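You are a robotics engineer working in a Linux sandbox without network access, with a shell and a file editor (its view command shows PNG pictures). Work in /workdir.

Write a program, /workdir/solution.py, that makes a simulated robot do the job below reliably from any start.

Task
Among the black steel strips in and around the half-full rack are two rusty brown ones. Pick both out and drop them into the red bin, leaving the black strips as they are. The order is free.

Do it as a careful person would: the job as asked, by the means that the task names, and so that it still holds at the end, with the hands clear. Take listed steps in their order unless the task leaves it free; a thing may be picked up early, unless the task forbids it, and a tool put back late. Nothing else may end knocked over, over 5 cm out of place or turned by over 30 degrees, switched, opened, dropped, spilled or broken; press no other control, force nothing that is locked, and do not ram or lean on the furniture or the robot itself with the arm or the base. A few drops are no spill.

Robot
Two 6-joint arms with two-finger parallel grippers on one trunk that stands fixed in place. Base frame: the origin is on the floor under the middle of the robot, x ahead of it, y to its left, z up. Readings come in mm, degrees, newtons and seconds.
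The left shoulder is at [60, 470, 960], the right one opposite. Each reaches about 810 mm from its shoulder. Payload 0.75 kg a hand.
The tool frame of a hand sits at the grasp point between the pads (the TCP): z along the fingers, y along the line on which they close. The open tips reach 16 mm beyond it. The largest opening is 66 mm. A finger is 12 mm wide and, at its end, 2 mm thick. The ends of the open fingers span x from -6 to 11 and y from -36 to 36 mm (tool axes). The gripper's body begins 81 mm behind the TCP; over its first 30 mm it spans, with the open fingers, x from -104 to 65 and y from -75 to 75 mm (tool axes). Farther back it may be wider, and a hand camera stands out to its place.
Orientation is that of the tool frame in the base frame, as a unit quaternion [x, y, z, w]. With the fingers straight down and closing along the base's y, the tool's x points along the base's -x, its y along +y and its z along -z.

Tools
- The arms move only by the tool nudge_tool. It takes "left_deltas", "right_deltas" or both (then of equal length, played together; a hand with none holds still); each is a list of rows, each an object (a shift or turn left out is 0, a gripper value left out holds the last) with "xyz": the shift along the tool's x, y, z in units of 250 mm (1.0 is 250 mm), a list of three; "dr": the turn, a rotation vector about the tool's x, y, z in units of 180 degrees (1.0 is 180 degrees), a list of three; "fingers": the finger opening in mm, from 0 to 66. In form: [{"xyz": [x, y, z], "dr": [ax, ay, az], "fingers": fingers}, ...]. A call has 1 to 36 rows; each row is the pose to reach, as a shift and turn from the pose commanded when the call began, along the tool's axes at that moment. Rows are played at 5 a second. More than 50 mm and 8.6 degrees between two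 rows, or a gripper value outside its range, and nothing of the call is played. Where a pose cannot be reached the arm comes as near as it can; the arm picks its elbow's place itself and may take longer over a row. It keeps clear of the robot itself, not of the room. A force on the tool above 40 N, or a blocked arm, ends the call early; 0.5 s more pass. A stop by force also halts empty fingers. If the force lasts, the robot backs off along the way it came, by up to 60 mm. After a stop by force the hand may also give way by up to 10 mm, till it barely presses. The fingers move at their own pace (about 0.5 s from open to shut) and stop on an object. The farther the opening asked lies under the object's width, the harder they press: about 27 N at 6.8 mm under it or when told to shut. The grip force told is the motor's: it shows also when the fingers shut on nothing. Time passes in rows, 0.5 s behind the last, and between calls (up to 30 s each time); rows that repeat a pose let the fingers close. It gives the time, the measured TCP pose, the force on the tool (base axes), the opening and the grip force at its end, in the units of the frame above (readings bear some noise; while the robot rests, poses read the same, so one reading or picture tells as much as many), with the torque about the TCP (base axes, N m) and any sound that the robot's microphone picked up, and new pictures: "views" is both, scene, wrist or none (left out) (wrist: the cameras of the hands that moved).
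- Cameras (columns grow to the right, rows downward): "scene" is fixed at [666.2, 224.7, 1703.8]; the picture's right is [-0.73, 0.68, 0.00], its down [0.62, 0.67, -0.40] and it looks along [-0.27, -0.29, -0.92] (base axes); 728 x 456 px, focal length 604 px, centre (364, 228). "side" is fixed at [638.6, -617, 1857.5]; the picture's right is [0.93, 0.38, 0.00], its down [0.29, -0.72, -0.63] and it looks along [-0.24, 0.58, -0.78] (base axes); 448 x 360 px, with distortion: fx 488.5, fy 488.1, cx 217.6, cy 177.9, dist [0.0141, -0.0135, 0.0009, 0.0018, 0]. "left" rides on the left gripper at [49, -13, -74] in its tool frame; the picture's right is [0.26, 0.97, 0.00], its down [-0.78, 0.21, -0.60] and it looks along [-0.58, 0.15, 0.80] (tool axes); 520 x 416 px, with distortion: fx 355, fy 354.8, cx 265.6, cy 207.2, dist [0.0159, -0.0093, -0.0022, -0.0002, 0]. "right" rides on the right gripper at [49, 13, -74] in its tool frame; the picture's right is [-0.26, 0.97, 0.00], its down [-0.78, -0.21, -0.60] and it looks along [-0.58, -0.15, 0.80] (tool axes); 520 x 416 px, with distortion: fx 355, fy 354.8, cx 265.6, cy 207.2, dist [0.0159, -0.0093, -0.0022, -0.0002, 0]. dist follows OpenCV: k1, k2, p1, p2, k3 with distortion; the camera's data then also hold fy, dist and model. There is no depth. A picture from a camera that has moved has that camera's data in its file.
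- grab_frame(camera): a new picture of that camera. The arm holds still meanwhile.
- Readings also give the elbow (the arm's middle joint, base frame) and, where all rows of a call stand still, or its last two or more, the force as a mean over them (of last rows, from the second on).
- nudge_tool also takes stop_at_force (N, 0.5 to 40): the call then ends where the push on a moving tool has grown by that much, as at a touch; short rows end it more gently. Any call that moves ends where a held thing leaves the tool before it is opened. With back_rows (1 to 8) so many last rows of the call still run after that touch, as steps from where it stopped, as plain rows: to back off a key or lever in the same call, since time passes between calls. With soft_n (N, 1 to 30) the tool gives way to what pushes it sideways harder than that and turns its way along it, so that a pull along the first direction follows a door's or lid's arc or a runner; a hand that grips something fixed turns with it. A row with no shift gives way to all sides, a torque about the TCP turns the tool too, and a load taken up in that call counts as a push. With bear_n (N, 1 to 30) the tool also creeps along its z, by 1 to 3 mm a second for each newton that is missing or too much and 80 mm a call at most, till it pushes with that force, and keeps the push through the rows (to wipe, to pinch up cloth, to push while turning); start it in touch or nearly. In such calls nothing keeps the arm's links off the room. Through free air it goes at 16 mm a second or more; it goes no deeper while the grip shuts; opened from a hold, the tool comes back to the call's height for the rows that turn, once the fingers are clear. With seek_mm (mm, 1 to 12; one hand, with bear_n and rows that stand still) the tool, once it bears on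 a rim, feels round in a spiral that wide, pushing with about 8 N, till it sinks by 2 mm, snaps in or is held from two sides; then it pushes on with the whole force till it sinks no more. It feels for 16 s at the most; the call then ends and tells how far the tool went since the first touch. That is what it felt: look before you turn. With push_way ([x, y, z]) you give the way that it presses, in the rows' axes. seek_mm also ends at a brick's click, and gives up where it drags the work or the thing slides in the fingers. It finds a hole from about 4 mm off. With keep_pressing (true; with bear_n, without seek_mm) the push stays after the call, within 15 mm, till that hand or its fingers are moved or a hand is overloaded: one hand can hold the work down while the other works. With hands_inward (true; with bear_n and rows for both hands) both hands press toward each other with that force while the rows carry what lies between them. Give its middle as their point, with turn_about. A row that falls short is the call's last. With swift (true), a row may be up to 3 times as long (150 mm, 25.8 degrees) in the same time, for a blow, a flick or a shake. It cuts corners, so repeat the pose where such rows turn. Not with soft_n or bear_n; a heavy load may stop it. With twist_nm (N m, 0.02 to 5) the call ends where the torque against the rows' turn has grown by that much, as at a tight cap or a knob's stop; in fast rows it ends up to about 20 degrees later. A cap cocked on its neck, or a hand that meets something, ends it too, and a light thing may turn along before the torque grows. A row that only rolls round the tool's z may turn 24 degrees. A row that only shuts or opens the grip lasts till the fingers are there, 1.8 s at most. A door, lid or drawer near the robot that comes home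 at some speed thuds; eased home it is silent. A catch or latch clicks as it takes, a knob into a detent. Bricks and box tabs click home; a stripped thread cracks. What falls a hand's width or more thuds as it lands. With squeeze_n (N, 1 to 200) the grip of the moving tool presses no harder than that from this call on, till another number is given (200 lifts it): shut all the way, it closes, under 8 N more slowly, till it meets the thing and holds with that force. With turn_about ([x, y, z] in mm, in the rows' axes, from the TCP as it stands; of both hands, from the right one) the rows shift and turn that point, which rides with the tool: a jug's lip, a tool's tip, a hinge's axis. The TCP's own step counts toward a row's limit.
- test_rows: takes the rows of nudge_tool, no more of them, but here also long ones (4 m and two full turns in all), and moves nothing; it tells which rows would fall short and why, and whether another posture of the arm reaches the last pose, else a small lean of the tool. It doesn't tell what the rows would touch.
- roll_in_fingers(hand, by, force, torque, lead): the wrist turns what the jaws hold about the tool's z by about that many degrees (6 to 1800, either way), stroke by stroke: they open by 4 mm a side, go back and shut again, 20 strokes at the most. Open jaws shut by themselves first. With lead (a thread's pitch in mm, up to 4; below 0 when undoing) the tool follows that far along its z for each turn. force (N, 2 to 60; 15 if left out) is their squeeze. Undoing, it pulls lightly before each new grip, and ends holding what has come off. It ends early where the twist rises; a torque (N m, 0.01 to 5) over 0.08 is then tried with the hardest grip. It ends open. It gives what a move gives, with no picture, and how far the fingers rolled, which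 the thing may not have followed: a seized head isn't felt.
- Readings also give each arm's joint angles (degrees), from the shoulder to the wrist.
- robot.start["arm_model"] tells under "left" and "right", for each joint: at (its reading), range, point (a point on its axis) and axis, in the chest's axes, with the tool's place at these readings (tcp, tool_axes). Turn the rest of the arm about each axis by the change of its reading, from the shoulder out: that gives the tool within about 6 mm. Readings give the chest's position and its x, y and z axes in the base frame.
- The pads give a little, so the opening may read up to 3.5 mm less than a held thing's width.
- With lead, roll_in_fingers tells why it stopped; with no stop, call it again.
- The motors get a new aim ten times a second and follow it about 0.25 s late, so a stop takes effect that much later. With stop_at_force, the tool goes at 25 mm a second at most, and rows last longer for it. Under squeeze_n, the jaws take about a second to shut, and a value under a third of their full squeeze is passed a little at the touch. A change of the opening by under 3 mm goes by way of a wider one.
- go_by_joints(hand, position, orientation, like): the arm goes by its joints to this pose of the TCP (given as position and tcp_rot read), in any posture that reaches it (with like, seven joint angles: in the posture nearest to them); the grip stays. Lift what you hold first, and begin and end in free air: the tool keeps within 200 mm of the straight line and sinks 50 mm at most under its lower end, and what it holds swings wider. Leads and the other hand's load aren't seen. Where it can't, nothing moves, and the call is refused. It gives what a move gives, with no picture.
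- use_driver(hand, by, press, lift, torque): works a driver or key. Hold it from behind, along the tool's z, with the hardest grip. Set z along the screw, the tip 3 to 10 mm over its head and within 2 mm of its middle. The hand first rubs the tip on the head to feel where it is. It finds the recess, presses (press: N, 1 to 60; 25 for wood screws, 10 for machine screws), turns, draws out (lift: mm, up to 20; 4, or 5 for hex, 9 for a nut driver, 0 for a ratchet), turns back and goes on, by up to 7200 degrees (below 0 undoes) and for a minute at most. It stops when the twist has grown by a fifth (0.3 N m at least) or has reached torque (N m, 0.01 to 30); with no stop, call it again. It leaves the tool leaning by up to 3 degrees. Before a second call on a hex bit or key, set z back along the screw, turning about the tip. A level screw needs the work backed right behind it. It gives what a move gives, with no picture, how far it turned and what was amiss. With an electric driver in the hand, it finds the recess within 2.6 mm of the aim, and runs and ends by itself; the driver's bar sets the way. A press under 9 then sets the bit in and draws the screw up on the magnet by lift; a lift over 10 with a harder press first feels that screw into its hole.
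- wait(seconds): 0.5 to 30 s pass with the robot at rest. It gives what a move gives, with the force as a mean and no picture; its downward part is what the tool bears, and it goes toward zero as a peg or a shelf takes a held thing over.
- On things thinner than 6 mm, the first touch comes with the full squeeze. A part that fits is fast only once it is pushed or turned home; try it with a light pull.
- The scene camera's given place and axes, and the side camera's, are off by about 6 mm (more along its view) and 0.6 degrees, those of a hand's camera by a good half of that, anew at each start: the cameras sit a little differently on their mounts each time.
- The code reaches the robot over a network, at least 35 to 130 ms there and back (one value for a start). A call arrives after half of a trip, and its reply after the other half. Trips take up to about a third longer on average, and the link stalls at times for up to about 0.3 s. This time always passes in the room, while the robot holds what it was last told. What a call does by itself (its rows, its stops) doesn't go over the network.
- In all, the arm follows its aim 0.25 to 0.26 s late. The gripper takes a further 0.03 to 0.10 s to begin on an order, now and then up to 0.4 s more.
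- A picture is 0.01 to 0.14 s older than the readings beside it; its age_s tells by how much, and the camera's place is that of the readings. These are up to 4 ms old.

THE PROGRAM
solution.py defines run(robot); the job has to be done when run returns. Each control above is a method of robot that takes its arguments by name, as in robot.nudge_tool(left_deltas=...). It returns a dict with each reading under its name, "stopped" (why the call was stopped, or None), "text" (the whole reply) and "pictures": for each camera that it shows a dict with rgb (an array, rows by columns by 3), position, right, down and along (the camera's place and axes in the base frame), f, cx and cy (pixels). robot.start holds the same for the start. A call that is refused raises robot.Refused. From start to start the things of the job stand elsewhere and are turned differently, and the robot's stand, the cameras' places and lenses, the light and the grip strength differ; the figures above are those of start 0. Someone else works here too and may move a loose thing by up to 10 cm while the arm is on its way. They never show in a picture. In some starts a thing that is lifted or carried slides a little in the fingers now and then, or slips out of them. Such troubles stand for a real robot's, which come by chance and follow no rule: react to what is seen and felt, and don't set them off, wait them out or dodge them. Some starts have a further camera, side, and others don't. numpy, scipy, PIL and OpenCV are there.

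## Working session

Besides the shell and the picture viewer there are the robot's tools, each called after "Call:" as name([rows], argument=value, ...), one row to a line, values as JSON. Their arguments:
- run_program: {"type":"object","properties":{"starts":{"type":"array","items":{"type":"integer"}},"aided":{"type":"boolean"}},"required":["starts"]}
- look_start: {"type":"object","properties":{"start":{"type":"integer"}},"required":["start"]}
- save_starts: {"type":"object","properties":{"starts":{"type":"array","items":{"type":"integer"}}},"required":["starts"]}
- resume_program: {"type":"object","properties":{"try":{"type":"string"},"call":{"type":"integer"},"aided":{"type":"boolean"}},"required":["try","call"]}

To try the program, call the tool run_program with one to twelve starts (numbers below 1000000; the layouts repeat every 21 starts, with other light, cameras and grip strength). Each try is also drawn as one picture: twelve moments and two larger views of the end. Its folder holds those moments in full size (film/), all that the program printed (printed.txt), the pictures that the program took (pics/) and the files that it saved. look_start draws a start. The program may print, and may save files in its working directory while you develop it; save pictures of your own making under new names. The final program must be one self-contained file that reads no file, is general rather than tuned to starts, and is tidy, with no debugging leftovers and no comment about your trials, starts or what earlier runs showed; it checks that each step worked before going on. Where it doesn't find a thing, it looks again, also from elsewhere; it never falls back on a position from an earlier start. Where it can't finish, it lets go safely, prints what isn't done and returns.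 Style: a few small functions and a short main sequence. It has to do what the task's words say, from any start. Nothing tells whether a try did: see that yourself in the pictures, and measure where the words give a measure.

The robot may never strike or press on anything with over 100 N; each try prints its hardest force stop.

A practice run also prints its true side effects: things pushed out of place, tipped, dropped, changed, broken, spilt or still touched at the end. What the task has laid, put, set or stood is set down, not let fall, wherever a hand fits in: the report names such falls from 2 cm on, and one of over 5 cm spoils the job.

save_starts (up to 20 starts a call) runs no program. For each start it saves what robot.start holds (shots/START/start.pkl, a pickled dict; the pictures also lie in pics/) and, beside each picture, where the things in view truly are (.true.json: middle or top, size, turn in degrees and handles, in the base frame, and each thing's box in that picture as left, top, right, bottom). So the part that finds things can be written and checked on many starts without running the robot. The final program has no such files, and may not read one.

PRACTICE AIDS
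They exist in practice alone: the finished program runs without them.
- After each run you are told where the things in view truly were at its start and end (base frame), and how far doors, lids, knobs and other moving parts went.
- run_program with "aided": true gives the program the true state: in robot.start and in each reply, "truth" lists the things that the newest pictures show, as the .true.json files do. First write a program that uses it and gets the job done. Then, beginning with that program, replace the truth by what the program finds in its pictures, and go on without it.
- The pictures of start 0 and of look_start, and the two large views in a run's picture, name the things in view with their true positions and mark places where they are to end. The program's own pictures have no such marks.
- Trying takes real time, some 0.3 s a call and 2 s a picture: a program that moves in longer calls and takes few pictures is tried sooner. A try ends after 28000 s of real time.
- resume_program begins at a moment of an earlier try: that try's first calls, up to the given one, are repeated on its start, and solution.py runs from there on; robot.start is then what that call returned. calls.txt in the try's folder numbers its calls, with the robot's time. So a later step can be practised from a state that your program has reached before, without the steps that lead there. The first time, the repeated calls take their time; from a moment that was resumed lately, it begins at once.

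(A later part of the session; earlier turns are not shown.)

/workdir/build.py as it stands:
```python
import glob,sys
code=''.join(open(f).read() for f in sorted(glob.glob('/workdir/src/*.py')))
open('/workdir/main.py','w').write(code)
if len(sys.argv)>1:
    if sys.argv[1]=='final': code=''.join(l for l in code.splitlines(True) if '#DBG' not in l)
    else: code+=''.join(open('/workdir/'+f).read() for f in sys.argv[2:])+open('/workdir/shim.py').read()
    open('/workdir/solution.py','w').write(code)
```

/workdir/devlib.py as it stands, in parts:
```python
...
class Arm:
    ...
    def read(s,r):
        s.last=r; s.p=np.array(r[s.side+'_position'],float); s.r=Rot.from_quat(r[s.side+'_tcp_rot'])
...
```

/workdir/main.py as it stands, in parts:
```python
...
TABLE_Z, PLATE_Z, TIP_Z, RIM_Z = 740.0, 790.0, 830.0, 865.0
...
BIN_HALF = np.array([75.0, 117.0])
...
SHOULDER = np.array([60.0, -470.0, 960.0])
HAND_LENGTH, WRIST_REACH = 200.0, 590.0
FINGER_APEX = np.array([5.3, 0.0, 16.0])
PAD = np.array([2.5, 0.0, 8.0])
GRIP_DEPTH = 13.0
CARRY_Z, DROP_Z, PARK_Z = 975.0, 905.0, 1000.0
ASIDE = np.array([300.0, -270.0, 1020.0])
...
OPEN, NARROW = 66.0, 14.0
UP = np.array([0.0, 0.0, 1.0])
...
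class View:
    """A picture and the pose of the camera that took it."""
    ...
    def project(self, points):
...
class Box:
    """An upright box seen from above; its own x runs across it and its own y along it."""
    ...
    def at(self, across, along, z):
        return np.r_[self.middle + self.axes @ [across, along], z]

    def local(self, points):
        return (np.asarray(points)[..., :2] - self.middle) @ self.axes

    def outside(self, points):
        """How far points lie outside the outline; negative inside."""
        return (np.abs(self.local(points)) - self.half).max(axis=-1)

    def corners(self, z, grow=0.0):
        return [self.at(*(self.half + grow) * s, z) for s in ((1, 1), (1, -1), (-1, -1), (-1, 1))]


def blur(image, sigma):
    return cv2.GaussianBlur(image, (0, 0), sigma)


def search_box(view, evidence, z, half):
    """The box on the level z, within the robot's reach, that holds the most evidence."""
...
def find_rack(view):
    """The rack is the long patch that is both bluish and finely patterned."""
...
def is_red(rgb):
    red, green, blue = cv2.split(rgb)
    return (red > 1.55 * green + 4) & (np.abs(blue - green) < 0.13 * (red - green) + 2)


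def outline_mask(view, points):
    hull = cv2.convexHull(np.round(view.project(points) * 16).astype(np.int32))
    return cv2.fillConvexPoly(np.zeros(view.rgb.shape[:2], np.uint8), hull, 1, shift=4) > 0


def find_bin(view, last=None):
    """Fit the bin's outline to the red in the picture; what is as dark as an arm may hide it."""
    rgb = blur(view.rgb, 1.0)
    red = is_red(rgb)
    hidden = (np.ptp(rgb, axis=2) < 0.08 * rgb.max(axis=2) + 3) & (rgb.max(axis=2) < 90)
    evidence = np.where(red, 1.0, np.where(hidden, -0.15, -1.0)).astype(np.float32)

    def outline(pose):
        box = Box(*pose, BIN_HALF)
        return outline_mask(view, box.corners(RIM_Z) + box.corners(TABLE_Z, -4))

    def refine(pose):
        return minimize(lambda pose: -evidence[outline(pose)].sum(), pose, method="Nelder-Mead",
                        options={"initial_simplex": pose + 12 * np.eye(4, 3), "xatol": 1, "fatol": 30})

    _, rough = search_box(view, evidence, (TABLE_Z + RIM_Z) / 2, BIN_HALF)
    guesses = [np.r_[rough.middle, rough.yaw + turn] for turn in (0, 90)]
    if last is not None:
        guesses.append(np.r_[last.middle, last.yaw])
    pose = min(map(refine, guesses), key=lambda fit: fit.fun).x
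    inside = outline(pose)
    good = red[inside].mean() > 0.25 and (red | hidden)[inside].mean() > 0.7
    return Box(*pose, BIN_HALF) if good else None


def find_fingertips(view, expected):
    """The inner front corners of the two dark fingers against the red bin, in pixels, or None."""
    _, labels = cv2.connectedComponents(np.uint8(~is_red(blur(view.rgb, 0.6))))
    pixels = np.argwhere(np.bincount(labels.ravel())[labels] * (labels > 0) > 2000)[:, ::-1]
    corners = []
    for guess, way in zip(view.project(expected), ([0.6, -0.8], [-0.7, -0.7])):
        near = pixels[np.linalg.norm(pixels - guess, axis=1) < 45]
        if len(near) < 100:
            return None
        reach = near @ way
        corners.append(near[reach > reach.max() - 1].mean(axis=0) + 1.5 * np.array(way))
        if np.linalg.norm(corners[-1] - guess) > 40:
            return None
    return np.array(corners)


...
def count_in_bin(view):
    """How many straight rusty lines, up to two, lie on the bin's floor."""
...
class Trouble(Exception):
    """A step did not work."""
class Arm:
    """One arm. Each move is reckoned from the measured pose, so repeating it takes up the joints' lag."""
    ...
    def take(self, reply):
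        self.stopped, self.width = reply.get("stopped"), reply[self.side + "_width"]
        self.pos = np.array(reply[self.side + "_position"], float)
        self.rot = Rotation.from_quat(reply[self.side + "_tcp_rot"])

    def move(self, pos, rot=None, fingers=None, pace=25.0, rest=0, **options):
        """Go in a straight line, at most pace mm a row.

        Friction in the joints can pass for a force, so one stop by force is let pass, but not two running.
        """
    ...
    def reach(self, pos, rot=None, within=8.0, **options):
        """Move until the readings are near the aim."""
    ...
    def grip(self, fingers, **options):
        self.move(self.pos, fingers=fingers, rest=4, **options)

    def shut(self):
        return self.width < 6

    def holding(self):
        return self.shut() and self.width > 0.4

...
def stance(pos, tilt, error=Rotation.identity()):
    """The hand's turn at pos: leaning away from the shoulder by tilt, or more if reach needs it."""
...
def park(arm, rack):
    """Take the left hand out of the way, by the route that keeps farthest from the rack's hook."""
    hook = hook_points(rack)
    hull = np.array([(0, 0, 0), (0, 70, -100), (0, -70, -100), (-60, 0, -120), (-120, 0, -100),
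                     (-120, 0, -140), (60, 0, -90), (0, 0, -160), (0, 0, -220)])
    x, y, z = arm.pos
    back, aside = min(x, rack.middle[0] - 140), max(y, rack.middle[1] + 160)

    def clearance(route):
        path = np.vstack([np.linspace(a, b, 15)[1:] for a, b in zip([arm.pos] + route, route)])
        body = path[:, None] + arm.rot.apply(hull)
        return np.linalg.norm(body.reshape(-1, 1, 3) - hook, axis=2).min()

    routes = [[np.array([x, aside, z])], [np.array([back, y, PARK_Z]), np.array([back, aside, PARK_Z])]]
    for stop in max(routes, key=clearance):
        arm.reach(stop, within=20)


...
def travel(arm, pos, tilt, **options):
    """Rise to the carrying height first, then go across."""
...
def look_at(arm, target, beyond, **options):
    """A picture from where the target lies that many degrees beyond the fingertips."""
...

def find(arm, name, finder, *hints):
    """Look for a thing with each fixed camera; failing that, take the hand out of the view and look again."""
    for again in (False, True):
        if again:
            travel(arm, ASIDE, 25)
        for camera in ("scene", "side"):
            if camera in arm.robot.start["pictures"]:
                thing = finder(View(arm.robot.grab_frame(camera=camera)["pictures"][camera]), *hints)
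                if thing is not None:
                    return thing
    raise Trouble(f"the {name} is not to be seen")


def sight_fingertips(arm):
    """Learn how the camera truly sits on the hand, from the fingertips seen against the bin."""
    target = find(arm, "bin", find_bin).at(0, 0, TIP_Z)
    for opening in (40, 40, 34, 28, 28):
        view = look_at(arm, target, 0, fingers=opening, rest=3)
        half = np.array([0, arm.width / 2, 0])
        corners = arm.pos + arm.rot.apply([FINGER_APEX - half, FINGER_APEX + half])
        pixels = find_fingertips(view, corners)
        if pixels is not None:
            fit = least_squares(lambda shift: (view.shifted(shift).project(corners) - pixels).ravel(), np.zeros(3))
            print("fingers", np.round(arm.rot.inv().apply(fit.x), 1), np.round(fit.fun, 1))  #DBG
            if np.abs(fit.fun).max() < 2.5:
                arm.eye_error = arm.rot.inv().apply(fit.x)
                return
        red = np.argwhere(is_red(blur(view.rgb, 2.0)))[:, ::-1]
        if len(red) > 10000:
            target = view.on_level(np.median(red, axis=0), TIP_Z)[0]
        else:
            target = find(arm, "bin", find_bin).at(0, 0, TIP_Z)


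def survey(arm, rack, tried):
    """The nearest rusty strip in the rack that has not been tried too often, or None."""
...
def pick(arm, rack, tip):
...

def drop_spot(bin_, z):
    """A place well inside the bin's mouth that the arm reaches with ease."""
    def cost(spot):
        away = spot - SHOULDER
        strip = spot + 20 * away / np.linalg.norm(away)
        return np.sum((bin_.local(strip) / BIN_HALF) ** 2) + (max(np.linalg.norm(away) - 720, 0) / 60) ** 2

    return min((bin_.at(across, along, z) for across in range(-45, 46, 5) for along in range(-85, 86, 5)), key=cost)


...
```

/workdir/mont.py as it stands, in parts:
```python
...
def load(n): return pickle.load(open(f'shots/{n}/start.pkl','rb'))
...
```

```bash
cd /workdir && cat main.py > solution.py; cat >> solution.py <<'E'

def run(robot):
    def where(tag):
        b=find_bin(View(robot.grab_frame(camera="scene")["pictures"]["scene"]))
        print(tag, np.round(b.middle))
    where("resumed")
    for k in range(3):
        r=robot.nudge_tool(right_deltas=[{"xyz":[0,0,0]}]*5); where("held still %.1f %s"%(r["time"], r["right_position"]))
    r=robot.nudge_tool(right_deltas=[{"xyz":[0,0,0],"fingers":30}]*5)
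    where("opened %.1f"%r["time"])
E
python3 - <<'E'
import pickle
L=pickle.load(open('/workdir/runs/012_start26/log.pkl','rb'))
print(L[33][1]['call']); print(L[33][1]['text'][-900:]); print([k for k in L[33][1]])
L=pickle.load(open('/workdir/runs/009_start13/log.pkl','rb'))
for i in (35,36,37):
    print(i,[(t['name'],t['centre'],t['yaw'],t['tilt']) for t in L[i][1]['truth'] if 'rusty' in t['name'] or 'bin' in t['name']])
print(L[36][1]['text'][-700:])
E
```

```text
('nudge_tool', {'right_deltas': [{'xyz': [np.float64(0.0), np.float64(0.0), np.float64(0.0)], 'dr': [np.float64(0.0), np.float64(0.0), np.float64(0.0)], 'fingers': 30}, {'xyz': [np.float64(0.0), np.float64(0.0), np.float64(0.0)], 'dr': [np.float64(0.0), np.float64(0.0), np.float64(0.0)], 'fingers': 30}, {'xyz': [np.float64(0.0), np.float64(0.0), np.float64(0.0)], 'dr': [np.float64(0.0), np.float64(0.0), np.float64(0.0)], 'fingers': 30}, {'xyz': [np.float64(0.0), np.float64(0.0), np.float64(0.0)], 'dr': [np.float64(0.0), np.float64(0.0), np.float64(0.0)], 'fingers': 30}, {'xyz': [np.float64(0.0), np.float64(0.0), np.float64(0.0)], 'dr': [np.float64(0.0), np.float64(0.0), np.float64(0.0)], 'fingers': 30}]})
time: 38.4
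left_position: [177.7, 345.1, 1001.7]
left_tcp_rot: [-0.003, 1.0, 0.018, -0.013]
left_ft_force: [2.4, -1.6, -0.7]
left_mean force: [2.3, -2.83, -0.52]
left_ft_torque: [-0.09, 0.0, 0.01]
left_width: 66.0
left_finger_force: 0.1
left_joint angles: [47.0, -33.7, 0.0, 131.6, -0.3, 84.6, 47.2]
left_elbow: [-19.9, 555.0, 1243.0]
right_position: [491.1, -82.5, 908.8]
right_tcp_rot: [0.879, 0.443, 0.157, -0.082]
right_ft_force: [-6.5, -5.5, 1.0]
right_mean force: [-4.93, -3.69, 3.36]
right_ft_torque: [-0.06, -0.07, 0.04]
right_width: 30.1
right_finger_force: 0.1
right_joint angles: [40.3, 35.1, 0.0, 69.3, 5.8, 55.8, 164.4]
right_elbow: [229.0, -327.0, 1170.9]
right joints allow a turn about the tool's z of: [10.0, -340.0]
chest position: [-0.1, 0.0, 959.9]
chest axes: [[1.0, 0.0, 0.0], [0.0, 1.0, 0.0], [0.0, 0.0, 1.0]]
['stopped', 'text', 'time', 'left_position', 'left_tcp_rot', 'left_ft_force', 'left_mean force', 'left_ft_torque', 'left_width', 'left_finger_force', 'left_joint angles', 'left_elbow', 'right_position', 'right_tcp_rot', 'right_ft_force', 'right_mean force', 'right_ft_torque', 'right_width', 'right_finger_force', 'right_joint angles', 'right_elbow', "right joints allow a turn about the tool's z of", 'chest position', 'chest axes', 'pictures', 'call']
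35 [('rusty strip', [309.0, 31.0, 788.0], 70.0, 90), ('reject bin', [527.0, 32.0, 802.0], -6.0, 0), ('rusty strip', [532.0, 42.0, 874.0], -120.0, 89)]
36 [('rusty strip', [309.0, 31.0, 788.0], 70.0, 90), ('reject bin', [495.0, -16.0, 802.0], -5.0, 0), ('rusty strip', [477.0, -64.0, 746.0], -118.0, 90)]
37 [('rusty strip', [309.0, 31.0, 788.0], 70.0, 90), ('reject bin', [495.0, -16.0, 802.0], -5.0, 0), ('rusty strip', [477.0, -64.0, 746.0], -118.0, 90)]
ft_mean force: [1.78, -3.4, -0.64]
left_ft_torque: [-0.06, 0.0, 0.03]
left_width: 66.1
left_finger_force: 0.0
left_joint angles: [55.8, -28.3, 0.0, 127.9, 0.2, 80.7, 56.0]
left_elbow: [8.9, 544.1, 1251.9]
right_position: [524.4, 35.5, 909.2]
right_tcp_rot: [0.821, 0.467, 0.286, -0.163]
right_ft_force: [-1.9, -3.1, 4.5]
right_mean force: [-1.11, -1.48, 4.11]
right_ft_torque: [0.02, 0.13, 0.0]
right_width: 30.1
right_finger_force: 0.1
right_joint angles: [44.9, 50.1, 0.0, 47.7, 12.5, 45.4, 159.7]
right_elbow: [249.9, -281.0, 1107.0]
right joints allow a turn about the tool's z of: [10.0, -330.0]
chest position: [-0.0, -0.1, 959.9]
chest axes: [[1.0, 0.0, 0.0], [0.0, 1.0, 0.0], [0.0, 0.0, 1.0]]
```

Call:
resume_program(try="012_start26", call=31)

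```text
start 26: the program ran to its end; ended at 45 s after 9 calls; force stops 0; side effects: none; picture: runs/016_start26/film.png
truly, at the start (base frame, mm): rusty strip middle [310.0, 82.0, 788.0], turned 67.0 degrees; reject bin middle [507.0, -67.0, 802.0], turned 177.0 degrees; rusty strip middle [313.0, -48.0, 788.0], turned 127.0 degrees; racked strip middle [329.0, -93.0, 788.0], turned -54.0 degrees; racked strip middle [338.0, -91.0, 788.0], turned 125.0 degrees; racked strip middle [319.0, -92.0, 788.0], turned 11.0 degrees; racked strip middle [349.0, -92.0, 788.0], turned 13.0 degrees; racked strip middle [307.0, -91.0, 788.0], turned 143.0 degrees; racked strip middle [322.0, -83.0, 788.0], turned -165.0 degrees; racked strip middle [334.0, -83.0, 788.0], turned 16.0 degrees; racked strip middle [358.0, -91.0, 788.0], turned 73.0 degrees; racked strip middle [314.0, -84.0, 788.0], turned -40.0 degrees; racked strip middle [344.0, -83.0, 788.0], turned 8.0 degrees; racked strip middle [354.0, -84.0, 788.0], turned -5.0 degrees; racked strip middle [304.0, -83.0, 788.0], turned -1.0 degrees; racked strip middle [338.0, -76.0, 788.0], turned -117.0 degrees
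truly, at the end (base frame, mm): reject bin middle [507.0, -67.0, 802.0], turned 177.0 degrees; rusty strip middle [499.0, -89.0, 746.0], turned -115.0 degrees; racked strip middle [378.0, -24.0, 787.0], turned 53.0 degrees; racked strip middle [363.0, -83.0, 788.0], turned 117.0 degrees; racked strip middle [374.0, -13.0, 788.0], turned 83.0 degrees; racked strip middle [379.0, -5.0, 787.0], turned -94.0 degrees; racked strip middle [352.0, -83.0, 787.0], turned -79.0 degrees; racked strip middle [369.0, -5.0, 788.0], turned 82.0 degrees; racked strip middle [373.0, 4.0, 788.0], turned 128.0 degrees; racked strip middle [363.0, -14.0, 787.0], turned -16.0 degrees; racked strip middle [379.0, 13.0, 788.0], turned 80.0 degrees; racked strip middle [342.0, -83.0, 787.0], turned 26.0 degrees; racked strip middle [363.0, 3.0, 788.0], turned -177.0 degrees; racked strip middle [358.0, -6.0, 787.0], turned -16.0 degrees; racked strip middle [353.0, -13.0, 788.0], turned -85.0 degrees; racked strip middle [368.0, 12.0, 787.0], turned -23.0 degrees
resumed [506. -67.]
held still 38.0 [491.2, -82.5, 910.7] [507. -68.]
held still 40.2 [490.9, -82.5, 909.7] [506. -68.]
held still 42.2 [490.7, -82.6, 909.2] [506. -68.]
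opened 44.5 [506. -68.]
```

```bash
cd /workdir && cat main.py > solution.py; cat >> solution.py <<'E'

def run(robot):
    def show(tag,r):
        print(tag, r.get("time"), r.get("right_position"), [(t['name'][:6],t['centre'],t['yaw'],t['tilt'],t['foot_top_z']) for t in r.get('truth',[]) if 'rusty' in t['name'] or 'bin' in t['name']])
    show("start",robot.start)
    find_bin(View(robot.start["pictures"]["scene"]), Box(506,-68,-3,BIN_HALF))
    drop_spot(Box(506,-68,-3,BIN_HALF),905)
    r=robot.nudge_tool(right_deltas=[{"xyz":[0,0,0],"dr":[0,0,0],"fingers":30}]*1); show("open",r)
    for k in range(4):
        show("frame",robot.grab_frame(camera="right"))
    show("wait",robot.wait(seconds=1))
E
```

```text
(no output)
```

Call:
resume_program(try="012_start26", call=32, aided=true)

```text
start 26: the program ran to its end; ended at 39 s after 6 calls; force stops 0; side effects: reject bin was pushed out of place; picture: runs/017_start26/film.png
truly, at the start (base frame, mm): rusty strip middle [310.0, 82.0, 788.0], turned 67.0 degrees; reject bin middle [507.0, -67.0, 802.0], turned 177.0 degrees; rusty strip middle [313.0, -48.0, 788.0], turned 127.0 degrees; racked strip middle [329.0, -93.0, 788.0], turned -54.0 degrees; racked strip middle [338.0, -91.0, 788.0], turned 125.0 degrees; racked strip middle [319.0, -92.0, 788.0], turned 11.0 degrees; racked strip middle [349.0, -92.0, 788.0], turned 13.0 degrees; racked strip middle [307.0, -91.0, 788.0], turned 143.0 degrees; racked strip middle [322.0, -83.0, 788.0], turned -165.0 degrees; racked strip middle [334.0, -83.0, 788.0], turned 16.0 degrees; racked strip middle [358.0, -91.0, 788.0], turned 73.0 degrees; racked strip middle [314.0, -84.0, 788.0], turned -40.0 degrees; racked strip middle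 [344.0, -83.0, 788.0], turned 8.0 degrees; racked strip middle [354.0, -84.0, 788.0], turned -5.0 degrees; racked strip middle [304.0, -83.0, 788.0], turned -1.0 degrees; racked strip middle [338.0, -76.0, 788.0], turned -117.0 degrees
truly, at the end (base frame, mm): reject bin middle [535.0, -17.0, 802.0], turned 177.0 degrees; rusty strip middle [525.0, -60.0, 746.0], turned -95.0 degrees; racked strip middle [378.0, -24.0, 787.0], turned 53.0 degrees; racked strip middle [374.0, -13.0, 788.0], turned 83.0 degrees; racked strip middle [379.0, -5.0, 787.0], turned -94.0 degrees; racked strip middle [369.0, -5.0, 788.0], turned 82.0 degrees; racked strip middle [373.0, 4.0, 788.0], turned 128.0 degrees; racked strip middle [363.0, -14.0, 787.0], turned -16.0 degrees; racked strip middle [379.0, 13.0, 788.0], turned 80.0 degrees; racked strip middle [342.0, -83.0, 787.0], turned 26.0 degrees; racked strip middle [363.0, 3.0, 788.0], turned -177.0 degrees; racked strip middle [358.0, -6.0, 787.0], turned -16.0 degrees; racked strip middle [353.0, -13.0, 788.0], turned -85.0 degrees; racked strip middle [368.0, 12.0, 787.0], turned -23.0 degrees; racked strip middle [375.0, 21.0, 788.0], turned 64.0 degrees; racked strip middle [339.0, -74.0, 788.0], turned -121.0 degrees
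start 36.1 [491.5, -82.4, 911.9] [('reject', [507.0, -67.0, 802.0], 177.0, 0, [740.0, 865.0]), ('rusty ', [498.0, -68.0, 875.0], -155.0, 86, [833.0, 918.0])]
open 37.6 [491.0, -82.3, 909.1] [('reject', [535.0, -17.0, 802.0], 177.0, 0, [740.0, 865.0]), ('rusty ', [525.0, -60.0, 746.0], -95.0, 88, [744.0, 748.0])]
frame None None [('reject', [535.0, -17.0, 802.0], 177.0, 0, [740.0, 865.0]), ('rusty ', [525.0, -60.0, 746.0], -95.0, 90, [744.0, 748.0])]
frame None None [('reject', [535.0, -17.0, 802.0], 177.0, 0, [740.0, 865.0]), ('rusty ', [525.0, -60.0, 746.0], -95.0, 90, [744.0, 748.0])]
frame None None [('reject', [535.0, -17.0, 802.0], 177.0, 0, [740.0, 865.0]), ('rusty ', [525.0, -60.0, 746.0], -95.0, 90, [744.0, 748.0])]
frame None None [('reject', [535.0, -17.0, 802.0], 177.0, 0, [740.0, 865.0]), ('rusty ', [525.0, -60.0, 746.0], -95.0, 90, [744.0, 748.0])]
wait 39.4 [491.0, -82.3, 908.8] [('reject', [535.0, -17.0, 802.0], 177.0, 0, [740.0, 865.0]), ('rusty ', [525.0, -60.0, 746.0], -95.0, 90, [744.0, 748.0])]
```

```bash
cd /workdir && cat > solution.py <<'E'
def run(robot):
    robot.wait(seconds=1)
E
```

```text
(no output)
```

Call:
resume_program(try="009_start13", call=38)

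```text
start 13: the program ran to its end; ended at 44 s after 1 calls; force stops 0; side effects: none; picture: runs/018_start13/film.png
truly, at the start (base frame, mm): rusty strip middle [310.0, 32.0, 788.0], turned 67.0 degrees; reject bin middle [527.0, 32.0, 802.0], turned -6.0 degrees; rusty strip middle [313.0, -98.0, 788.0], turned 127.0 degrees; racked strip middle [276.0, 75.0, 788.0], turned -27.0 degrees; racked strip middle [280.0, 67.0, 788.0], turned 123.0 degrees; racked strip middle [286.0, 74.0, 788.0], turned -48.0 degrees; racked strip middle [280.0, 84.0, 788.0], turned -177.0 degrees; racked strip middle [290.0, 65.0, 788.0], turned -99.0 degrees; racked strip middle [284.0, 58.0, 788.0], turned -168.0 degrees; racked strip middle [290.0, 85.0, 788.0], turned 121.0 degrees; racked strip middle [276.0, 91.0, 788.0], turned -92.0 degrees; racked strip middle [296.0, 76.0, 788.0], turned 64.0 degrees; racked strip middle [285.0, 92.0, 788.0], turned -174.0 degrees; racked strip middle [280.0, 48.0, 788.0], turned -71.0 degrees; racked strip middle [296.0, 59.0, 788.0], turned 66.0 degrees; racked strip middle [299.0, 66.0, 788.0], turned 168.0 degrees
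truly, at the end (base frame, mm): rusty strip middle [309.0, 31.0, 788.0], turned 70.0 degrees; reject bin middle [495.0, -16.0, 802.0], turned -5.0 degrees; rusty strip middle [477.0, -64.0, 746.0], turned -118.0 degrees; racked strip middle [380.0, 49.0, 787.0], turned -100.0 degrees; racked strip middle [378.0, 31.0, 787.0], turned -38.0 degrees; racked strip middle [378.0, 13.0, 788.0], turned 177.0 degrees; racked strip middle [380.0, 64.0, 788.0], turned 74.0 degrees; racked strip middle [375.0, 23.0, 788.0], turned -106.0 degrees; racked strip middle [379.0, -3.0, 787.0], turned -43.0 degrees; racked strip middle [374.0, 39.0, 787.0], turned -26.0 degrees; racked strip middle [375.0, 5.0, 788.0], turned -106.0 degrees; racked strip middle [374.0, 56.0, 787.0], turned -41.0 degrees; racked strip middle [379.0, 82.0, 788.0], turned -163.0 degrees; racked strip middle [380.0, -22.0, 787.0], turned 163.0 degrees; racked strip middle [369.0, 31.0, 788.0], turned 178.0 degrees; racked strip middle [375.0, 75.0, 788.0], turned -67.0 degrees
```

```bash
cd /workdir && cat > t_binset.py <<'E'
import pickle,glob,numpy as np
T={'012_start16':(544,-28,16),'012_start17':(546,100,168),'012_start23':(523,86,2),'012_start14':(545,85,-161),'012_start25':(553,19,10),'012_start26':(507,-67,177)}
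D=[]
for d in sorted(glob.glob('runs/0*_start*')):
    try: L=pickle.load(open(d+'/log.pkl','rb'))
    except Exception: continue
    name=d[5:]; truth=T.get(name); last=None; n=0
    for i,(tag,r) in enumerate(L):
        if 'right_position' in r: last=r
        for t in r.get('truth') or []:
            if 'bin' in t['name']: truth=(t['centre'][0],t['centre'][1],t['yaw'])
        if name=='012_start26' and i>=33: truth=(535,-17,177)
        if name=='012_start25' and i>60: continue
        for cam in ('scene','side'):
            if cam in r.get('pictures',{}) and truth:
                D.append(dict(run=name,i=i,tag=tag,cam=cam,pic=r['pictures'][cam],truth=truth,pos=last['right_position'],rot=last['right_tcp_rot'],elbow=last['right_elbow']))
pickle.dump(D,open('/tmp/B.pkl','wb'))
import collections
print(len(D),collections.Counter((x['run'][:3],x['cam']) for x in D))
E
python3 t_binset.py; cat > t_mask.py <<'E'
import pickle,numpy as np,cv2
from main import *
D=pickle.load(open('/tmp/B.pkl','rb'))
H=np.array([(0, 0, 0), (0, 70, -100), (0, -70, -100), (-60, 0, -120), (-120, 0, -100),(-120, 0, -140), (60, 0, -90), (0, 0, -160), (0, 0, -220)])
sel=[x for x in D if x['run'][:3]=='012' and x['tag']=='deliver' and x['pos'][2]<930]
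sel=[x for x in sel if x['run']=='012_start25'][:2]+[x for x in sel if x['run']!='012_start25'][::3]
ims=[]
for x in sel[:6]:
    v=View(x['pic']); P=np.array(x['pos'])+Rotation.from_quat(x['rot']).apply(H)
    im=x['pic']['rgb'].copy()
    red=is_red(blur(v.rgb,1.0)); c,_=cv2.findContours(np.uint8(red),cv2.RETR_LIST,cv2.CHAIN_APPROX_NONE); cv2.drawContours(im,c,-1,(255,255,0),1)
    m=outline_mask(v,np.vstack([P,x['elbow']])); c,_=cv2.findContours(np.uint8(m),cv2.RETR_LIST,cv2.CHAIN_APPROX_NONE); cv2.drawContours(im,c,-1,(0,255,0),1)
    u=v.project([x['truth'][0],x['truth'][1],830])[0].astype(int)
    im=np.pad(im,((150,150),(150,150),(0,0)))[u[1]+20:u[1]+280,u[0]:u[0]+280]
    ims.append(cv2.resize(im,None,fx=1.6,fy=1.6,interpolation=cv2.INTER_CUBIC))
cv2.imwrite('/tmp/o.png',np.vstack([np.hstack(ims[k:k+3]) for k in (0,3)])[...,::-1])
E
python3 t_mask.py
```

```text
334 Counter({('011', 'scene'): 84, ('009', 'scene'): 74, ('012', 'scene'): 56, ('007', 'scene'): 32, ('006', 'scene'): 14, ('004', 'scene'): 12, ('011', 'side'): 10, ('012', 'side'): 9, ('009', 'side'): 8, ('010', 'scene'): 8, ('005', 'scene'): 6, ('007', 'side'): 6, ('003', 'scene'): 4, ('005', 'side'): 3, ('006', 'side'): 3, ('004', 'side'): 2, ('010', 'side'): 2, ('003', 'side'): 1})
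```

View /tmp/o.png

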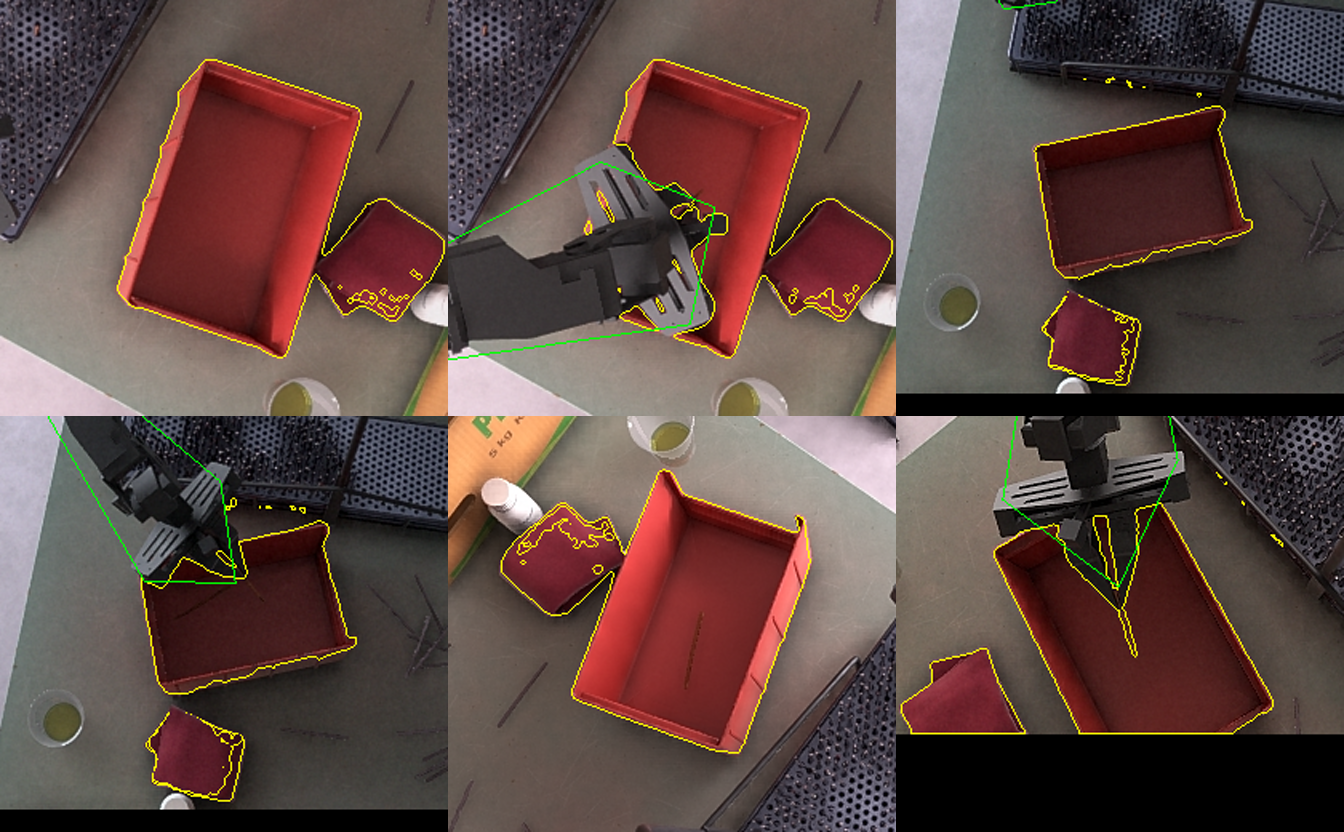

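```bash
cd /workdir && python3 - <<'E'
import re
s=open('src/b_see.py').read()
old=s[s.index('def find_bin('):s.index('def find_fingertips')]
new='''def find_bin(view, arm, last=None):
    """Fit the bin's outline to the red in the picture; what lies behind the arm counts for little."""
    red = is_red(blur(view.rgb, 1.0))
    hidden = outline_mask(view, arm.hull())
    evidence = np.where(red, 1.0, np.where(hidden, -0.1, -2.0)).astype(np.float32)

    def outline(pose):
        box = Box(*pose, BIN_HALF)
        return outline_mask(view, box.corners(RIM_Z) + box.corners(TABLE_Z, -4))

    def refine(pose):
        return minimize(lambda pose: -evidence[outline(pose)].sum(), pose, method="Nelder-Mead",
                        options={"initial_simplex": pose + 12 * np.eye(4, 3), "xatol": 1, "fatol": 30})

    _, rough = search_box(view, evidence, (TABLE_Z + RIM_Z) / 2, BIN_HALF)
    guesses = [np.r_[rough.middle, rough.yaw + turn] for turn in (0, 90)]
    if last is not None:
        guesses.append(np.r_[last.middle, last.yaw])
    pose = min(map(refine, guesses), key=lambda fit: fit.fun).x
    inside = outline(pose)
    good = red[inside].mean() > 0.25 and (red | hidden)[inside].mean() > 0.8
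    return Box(*pose, BIN_HALF) if good else None


'''
open('/tmp/newbin.py','w').write(new)
E
cat > t_bin.py <<'E'
import pickle,numpy as np,cv2,sys
from multiprocessing import Pool
import main
from main import *
cv2.setNumThreads(1)
old=main.find_bin
exec(open('/tmp/newbin.py').read())
D=pickle.load(open('/tmp/B.pkl','rb'))
H=np.array([(0,0,20),(0,85,-75),(0,-85,-75),(0,85,-125),(0,-85,-125),(80,25,-70),(80,-25,-70),(-115,0,-90),(-115,0,-150),(0,0,-220)])
class A:
    def __init__(s,x): s.x=x
    def hull(s): return np.vstack([np.array(s.x['pos'])+Rotation.from_quat(s.x['rot']).apply(H),s.x['elbow']])
def one(k):
    x=D[k]; v=View(x['pic']); t=np.array(x['truth'],float); rng=np.random.default_rng(k); out=[]
    a=rng.uniform(0,6.3); moved=Box(*(t[:2]+rng.uniform(50,100)*np.array([np.cos(a),np.sin(a)])),t[2],BIN_HALF)
    for b in (old(v,Box(*t,BIN_HALF)),find_bin(v,A(x)),find_bin(v,A(x),moved),find_bin(v,A(x),Box(*t,BIN_HALF))):
        out.append([np.nan]*3 if b is None else [*(b.middle-t[:2]),(b.yaw-t[2]+90)%180-90])
    return out
if __name__=='__main__':
    R=np.array(Pool().map(one,range(len(D)))); pickle.dump(R,open('/tmp/R.pkl','wb'))
    E=np.linalg.norm(R[...,:2],axis=2)
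    for cam in ('scene','side'):
        m=np.array([x['cam']==cam for x in D])
        print(cam,m.sum(),'none',np.isnan(E[m]).sum(0),'median',np.nanmedian(E[m],0).round(1),'>35',(E[m]>35).sum(0),'max',np.nanmax(E[m],0).round())
    for x,e,r in zip(D,E,R):
        if not (e[1:]<30).all(): print(x['run'],x['i'],x['tag'],x['cam'],e.round(),r[:,2].round())
E
nproc; time python3 t_bin.py
```

```text
2
scene 290 none [1 0 0 0] median [7.4 8.  7.9 7.8] >35 [6 0 0 0] max [51. 34. 34. 34.]
side 44 none [0 0 0 0] median [6.4 5.9 5.9 5.2] >35 [1 2 2 2] max [71. 82. 82. 82.]
007_start2 0 start side [23. 82. 82. 82.] [2. 9. 9. 9.]
009_start8 0 start scene [34. 34. 34. 34.] [-0. -1. -1. -1.]
009_start8 1 grab_frame scene [34. 34. 34. 34.] [-1. -1. -1. -1.]
009_start8 4 sight_fingertips scene [34. 33. 33. 33.] [-1. -1. -1. -1.]
009_start8 7 sight_fingertips scene [33. 33. 33. 33.] [-0. -0. -0. -0.]
009_start8 10 sight_fingertips scene [33. 33. 33. 33.] [-0. -0. -0. -0.]
009_start8 13 grab_frame scene [34. 33. 34. 33.] [-1. -1. -1. -1.]
009_start8 38 deliver scene [34. 34. 34. 34.] [-1. -0. -1. -1.]
009_start8 40 deliver scene [33. 33. 34. 34.] [-1. -1. -1. -1.]
009_start8 47 grab_frame scene [33. 33. 33. 33.] [-1. -1. -1. -1.]
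009_start8 73 deliver scene [34. 33. 33. 33.] [-0. -1. -1. -1.]
009_start8 75 deliver scene [34. 33. 33. 33.] [-0. -1. -1. -1.]
011_start15 0 start side [71. 71. 71. 71.] [-1. -2. -2. -2.]
real	5m1.382s
user	9m40.121s
sys	0m8.122s
```

```bash
cd /workdir && python3 - <<'E'
import pickle,glob,numpy as np
from main import *
rows=[]
for d in sorted(glob.glob('runs/009_*')+glob.glob('runs/011_*')+glob.glob('runs/012_*')):
    L=pickle.load(open(d+'/log.pkl','rb')); prev=None
    for i,(tag,r) in enumerate(L):
        if 'right_position' in r:
            p=np.array(r['right_position']); rot=Rotation.from_quat(r['right_tcp_rot'])
            w=np.linalg.norm(p-SHOULDER-200*rot.apply(UP)); f=np.linalg.norm(r['right_ft_force'])
            tilt=np.degrees(np.arccos(-rot.apply(UP)[2]))
            rows.append((w,r['right_joint angles'][3],f,tilt))
            if r.get('stopped'): print(d,i,tag,p,round(w),r['right_joint angles'],round(tilt),'prev',prev)
            prev=(p,round(w),r['right_joint angles'][3],r['right_ft_force'])
R=np.array(rows)
for lo in range(400,620,15):
    m=(R[:,0]>=lo)&(R[:,0]<lo+15)
    if m.any(): print(lo,m.sum(),'elbow',R[m,1].min(),R[m,1].mean().round(),'F',np.percentile(R[m,2],[50,90,100]).round(),'tilt',np.percentile(R[m,3],[50,90,100]).round())
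E
```

```text
runs/009_start8 80 nudge_tool [499.2 104.5 972.4] 590 [49.4, 51.9, 0.0, 38.0, 17.9, 41.8, 156.7] 51 prev (array([498.9, 104.2, 966.9]), 589, 37.9, [16.3, 17.8, -2.8])
runs/012_start14 74 finish [532.9  47.9 978.8] 588 [44.7, 49.0, 0.0, 39.0, 13.5, 49.4, 160.0] 44 prev (array([531.8,  48. , 973.9]), 590, 37.7, [2.4, 2.9, -7.2])
runs/012_start25 104 move_strips [572.8  41.  981.9] 589 [41.7, 51.1, 0.0, 38.3, 18.1, 41.0, 156.7] 52 prev (array([573.4,  40.6, 957. ]), 590, 37.4, [8.6, 7.9, -4.6])
400 37 elbow 104.8 107.0 F [ 9. 15. 16.] tilt [16. 17. 26.]
415 19 elbow 101.4 103.0 F [ 9. 15. 17.] tilt [15. 25. 25.]
430 70 elbow 96.7 98.0 F [10. 14. 18.] tilt [15. 16. 26.]
445 103 elbow 92.5 95.0 F [ 9. 12. 19.] tilt [15. 17. 25.]
460 47 elbow 88.0 90.0 F [12. 20. 21.] tilt [15. 23. 26.]
475 52 elbow 83.3 85.0 F [ 9. 19. 22.] tilt [15. 23. 25.]
490 52 elbow 78.2 80.0 F [10. 22. 22.] tilt [16. 25. 26.]
505 73 elbow 73.1 76.0 F [10. 23. 24.] tilt [17. 25. 26.]
520 58 elbow 67.9 70.0 F [ 6. 21. 23.] tilt [ 1. 20. 26.]
535 47 elbow 61.0 63.0 F [12. 25. 28.] tilt [15. 25. 26.]
550 144 elbow 53.7 57.0 F [10. 24. 32.] tilt [15. 22. 26.]
565 252 elbow 44.7 48.0 F [ 9. 28. 34.] tilt [24. 51. 56.]
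580 356 elbow 34.4 39.0 F [16. 34. 38.] tilt [44. 51. 72.]
```

```bash
cd /workdir && cat > t_clear.py <<'E'
import pickle,glob,numpy as np,json
import main
from main import *
bins=set()
for x in pickle.load(open('/tmp/B.pkl','rb')): bins.add(tuple(x['truth']))
for f in glob.glob('shots/*/pics/*scene.true.json')+glob.glob('shots/*/*scene.true.json'):
    j=json.load(open(f)); j=j if isinstance(j,list) else j.get('things',[])
    for t in j:
        if 'bin' in t['name']: bins.add((t['centre'][0],t['centre'][1],t['yaw']))
body=np.array([(x,y,z) for x in range(-104,66,6) for y in (-75,-50,-25,0,25,50,75) for z in (-81,-111) if abs(y)<=25 or abs(x)<40])
for b in sorted(bins,key=lambda b:np.hypot(b[0]-60,b[1]+470))[-22:]:
    B=Box(*b,BIN_HALF); s=''
    for W in (590,575):
        main.WRIST_REACH=W
        hi,lo=drop_spot(B,CARRY_Z),drop_spot(B,DROP_Z); rot=stance(hi,20); P=lo+rot.apply(body)
        near=np.abs(B.outside(P))<20
        s+=' | tilt %d local %s lowest %d over rim %d'%(np.degrees(np.arccos(-rot.apply(UP)[2])),np.round(B.local(lo)),P[:,2].min(),P[near,2].min() if near.any() else 999)
    print(b,round(np.hypot(b[0]-60,b[1]+470)),s)
E
python3 t_clear.py
```

```text
(495.0, -16.0, -5.0) 629  | tilt 20 local [-10. -15.] lowest 945 over rim 945 | tilt 20 local [-10. -15.] lowest 943 over rim 943
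(518.0, -32.0, -7.0) 634  | tilt 19 local [-15. -15.] lowest 945 over rim 945 | tilt 22 local [-15. -15.] lowest 938 over rim 938
(518.0, -16.0, 175.0) 645  | tilt 20 local [-15. -15.] lowest 943 over rim 943 | tilt 25 local [-15. -15.] lowest 932 over rim 932
(510.0, 0.0, 0.0) 651  | tilt 22 local [-15. -15.] lowest 938 over rim 938 | tilt 26 local [-15. -15.] lowest 929 over rim 929
(544.0, -28.0, 16.0) 655  | tilt 23 local [-20. -10.] lowest 936 over rim 944 | tilt 27 local [-20. -10.] lowest 927 over rim 936
(535, -17, 177) 656  | tilt 23 local [-15. -15.] lowest 936 over rim 936 | tilt 28 local [-15. -15.] lowest 925 over rim 925
(527.0, 32.0, -6.0) 686  | tilt 34 local [-10. -15.] lowest 913 over rim 913 | tilt 37 local [-10. -15.] lowest 904 over rim 904
(553.0, 19.0, 10.0) 694  | tilt 35 local [-15. -10.] lowest 909 over rim 909 | tilt 40 local [-15. -10.] lowest 897 over rim 897
(596.0, -19.0, -163.0) 700  | tilt 36 local [-20. -10.] lowest 907 over rim 925 | tilt 40 local [-20. -10.] lowest 897 over rim 917
(620.0, -38.0, 1.0) 707  | tilt 39 local [-15. -10.] lowest 900 over rim 900 | tilt 44 local [-15. -10.] lowest 888 over rim 888
(539.0, 67.0, 161.0) 720  | tilt 42 local [-10. -20.] lowest 893 over rim 901 | tilt 48 local [-10. -20.] lowest 881 over rim 890
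(523.0, 86.0, 2.0) 724  | tilt 43 local [-15. -15.] lowest 891 over rim 891 | tilt 48 local [-15. -15.] lowest 879 over rim 879
(545.0, 85.0, -161.0) 737  | tilt 50 local [-20. -10.] lowest 877 over rim 886 | tilt 54 local [-20. -10.] lowest 866 over rim 871
(525.0, 104.0, -178.0) 739  | tilt 48 local [-15. -15.] lowest 879 over rim 879 | tilt 55 local [-15. -15.] lowest 866 over rim 866
(528.0, 106.0, 171.0) 742  | tilt 50 local [-10. -20.] lowest 877 over rim 877 | tilt 56 local [-10. -20.] lowest 864 over rim 864
(537.0, 103.0, -16.0) 746  | tilt 50 local [-10. -25.] lowest 877 over rim 891 | tilt 54 local [-10. -25.] lowest 866 over rim 876
(546.0, 100.0, 168.0) 749  | tilt 50 local [-10. -25.] lowest 875 over rim 884 | tilt 56 local [-10. -25.] lowest 861 over rim 866
(568.0, 87.0, -175.0) 754  | tilt 50 local [-20. -25.] lowest 875 over rim 879 | tilt 56 local [-20. -25.] lowest 861 over rim 861
(583.0, 88.0, -19.0) 765  | tilt 51 local [-10. -40.] lowest 872 over rim 906 | tilt 57 local [-10. -40.] lowest 861 over rim 892
(565.0, 106.0, -8.0) 766  | tilt 51 local [-15. -40.] lowest 872 over rim 891 | tilt 56 local [-15. -40.] lowest 861 over rim 882
(533.0, 157.0, -7.0) 785  | tilt 53 local [-20. -55.] lowest 868 over rim 912 | tilt 61 local [-20. -55.] lowest 853 over rim 905
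(606.0, 101.0, -8.0) 790  | tilt 53 local [-25. -55.] lowest 868 over rim 907 | tilt 59 local [-25. -55.] lowest 855 over rim 891
```

```bash
cd /workdir && python3 - <<'E'
def sub(f,a,b):
    s=open(f).read(); assert s.count(a)==1,(f,a,s.count(a)); open(f,'w').write(s.replace(a,b))
s=open('src/b_see.py').read()
new=open('/tmp/newbin.py').read().replace('def find_bin(view, arm, last=None):','def find_bin(view, arm_points, last):').replace('arm.hull()','arm_points')
open('src/b_see.py','w').write(s[:s.index('def find_bin(')]+new+s[s.index('def find_fingertips'):])
sub('src/a_head.py','HAND_LENGTH, WRIST_REACH = 200.0, 590.0\n','''HAND_LENGTH, WRIST_REACH = 200.0, 580.0
HAND_HULL = np.array([(0, 0, 20), (0, 85, -75), (0, -85, -75), (0, 85, -125), (0, -85, -125), (80, 25, -70),
                      (80, -25, -70), (-115, 0, -90), (-115, 0, -150), (0, 0, -160), (0, 0, -220)])
''')
sub('src/a_head.py','CARRY_Z, DROP_Z, PARK_Z = 975.0, 905.0, 1000.0','CARRY_Z, PARK_Z, RIM_CLEARANCE = 975.0, 1000.0, 22.0')
sub('src/c_move.py','''        self.rot = Rotation.from_quat(reply[self.side + "_tcp_rot"])
''','''        self.rot = Rotation.from_quat(reply[self.side + "_tcp_rot"])
        self.elbow = reply[self.side + "_elbow"]

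    def hull(self):
        return np.vstack([self.pos + self.rot.apply(HAND_HULL), self.elbow])
''')
sub('src/c_move.py','''    hull = np.array([(0, 0, 0), (0, 70, -100), (0, -70, -100), (-60, 0, -120), (-120, 0, -100),
                     (-120, 0, -140), (60, 0, -90), (0, 0, -160), (0, 0, -220)])
''','')
sub('src/c_move.py','arm.rot.apply(hull)','arm.rot.apply(HAND_HULL)')
s=open('src/d_job.py').read()
s=s.replace('''def find(arm, name, finder, *hints):''','def find(arm, name, finder):').replace('["pictures"][camera]), *hints)','["pictures"][camera]))')
s=s.replace('''def sight_fingertips(arm):''','''def look_for_bin(arm, last=None):
    return find(arm, "bin", lambda view: find_bin(view, arm.hull(), last))


def sight_fingertips(arm):''')
s=s.replace('find(arm, "bin", find_bin).at','look_for_bin(arm).at')
s=s[:s.index('def drop_spot')]+'''def drop_spot(bin_):
    """A place well inside the bin's mouth, at the carrying height, that the arm reaches with ease."""
    def cost(spot):
        away = spot - SHOULDER
        strip = spot + 20 * away / np.linalg.norm(away)
        return np.sum((bin_.local(strip) / BIN_HALF) ** 2) + (max(np.linalg.norm(away) - 720, 0) / 60) ** 2

    return min((bin_.at(across, along, CARRY_Z) for across in range(-45, 46, 5) for along in range(-85, 86, 5)),
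               key=cost)


def deliver(arm):
    """Lower the strip into the bin's mouth, make sure that the bin is still there, and let go."""
    bin_ = look_for_bin(arm)
    for _ in range(4):
        spot = drop_spot(bin_)
        rot = stance(spot, 20)
        travel(arm, spot, 20)
        arm.reach(np.r_[spot[:2], RIM_Z + RIM_CLEARANCE - rot.apply(HAND_HULL)[:, 2].min()], rot, within=12)
        bin_ = look_for_bin(arm, bin_)
        print("bin", np.round(arm.pos), np.round(bin_.middle), arm.width)  #DBG
        if np.linalg.norm((drop_spot(bin_) - arm.pos)[:2]) < 30:
            arm.grip(30)
            return bin_
    raise Trouble("the hand does not get over the bin")


def check_bin(arm, bin_, expected):
    """How many rusty strips are seen in the bin; if too few, look again from elsewhere."""
    seen = 0
    for along in (0, -60, -30):
        seen = max(seen, count_in_bin(look_at(arm, bin_.at(0, along, TABLE_Z), -10, fingers=OPEN)))
        print("COUNT", seen)  #DBG
        if seen >= expected:
            return expected
        bin_ = look_for_bin(arm, bin_)
    return seen


def move_strips(arm, tried):
    """Move strips to the bin until both are seen there or no more are found. Returns how many are in it."""
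    drops = done = 0
    for _ in range(8):
        try:
            if not arm.shut():
                rack = find(arm, "rack", find_rack)
                tip = survey(arm, rack, tried)
                if tip is None:
                    break
                tried.append(tip)
                pick(arm, rack, tip)
            bin_ = deliver(arm)
            drops += 1
            done = check_bin(arm, bin_, min(drops, 2))
            if done == 2:
                break
        except (Trouble, arm.robot.Refused) as trouble:
            print(f"Trying again: {trouble}.")
    return done


def finish(arm, tried):
    """Leave the hand open and clear; a strip still in it goes back to where it was taken from."""
    if arm.holding() and tried:
        above = np.r_[tried[-1][:2], CARRY_Z]
        travel(arm, above, 15)
        arm.reach(tried[-1] + 50 * UP, stance(above, 15))
        arm.grip(NARROW)
    travel(arm, ASIDE, 25, fingers=OPEN)


'''+s[s.index('def run(robot)'):]
open('src/d_job.py','w').write(s)
E
python3 build.py dev && python3 -m pyflakes main.py; cat > /tmp/tp.py <<'E'
import pickle,glob,numpy as np,sys
sys.path.insert(0,'/workdir')
import main
from main import *
OLD=np.array([(0, 0, 0), (0, 70, -100), (0, -70, -100), (-60, 0, -120), (-120, 0, -100),(-120, 0, -140), (60, 0, -90), (0, 0, -160), (0, 0, -220)]); NEW=HAND_HULL
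class R: pass
for f in sorted(glob.glob('shots/*/start.pkl')):
    r=R(); r.start=pickle.load(open(f,'rb')); rack=find_rack(View(r.start['pictures']['scene'])); out=[]
    for H in (OLD,NEW):
        main.HAND_HULL=H; a=Arm(r,'left'); st=[]; a.reach=lambda p,**k: st.append(np.round(p)); park(a,rack); out.append(len(st))
    print(f.split('/')[1],out,end='; ')
E
python3 /tmp/tp.py
```

```text
0 [2, 2]; 1 [2, 2]; 10 [2, 2]; 11 [2, 2]; 12 [2, 2]; 13 [2, 2]; 14 [2, 2]; 15 [2, 2]; 16 [1, 1]; 17 [2, 2]; 18 [2, 2]; 2 [2, 2]; 20 [2, 2]; 21 [1, 1]; 22 [2, 2]; 3 [1, 1]; 4 [2, 2]; 40 [2, 2]; 5 [2, 2]; 6 [2, 2]; 61 [2, 2]; 7 [1, 1]; 8 [2, 2]; 9 [1, 1]; 
python3.13: No module named pyflakes
```

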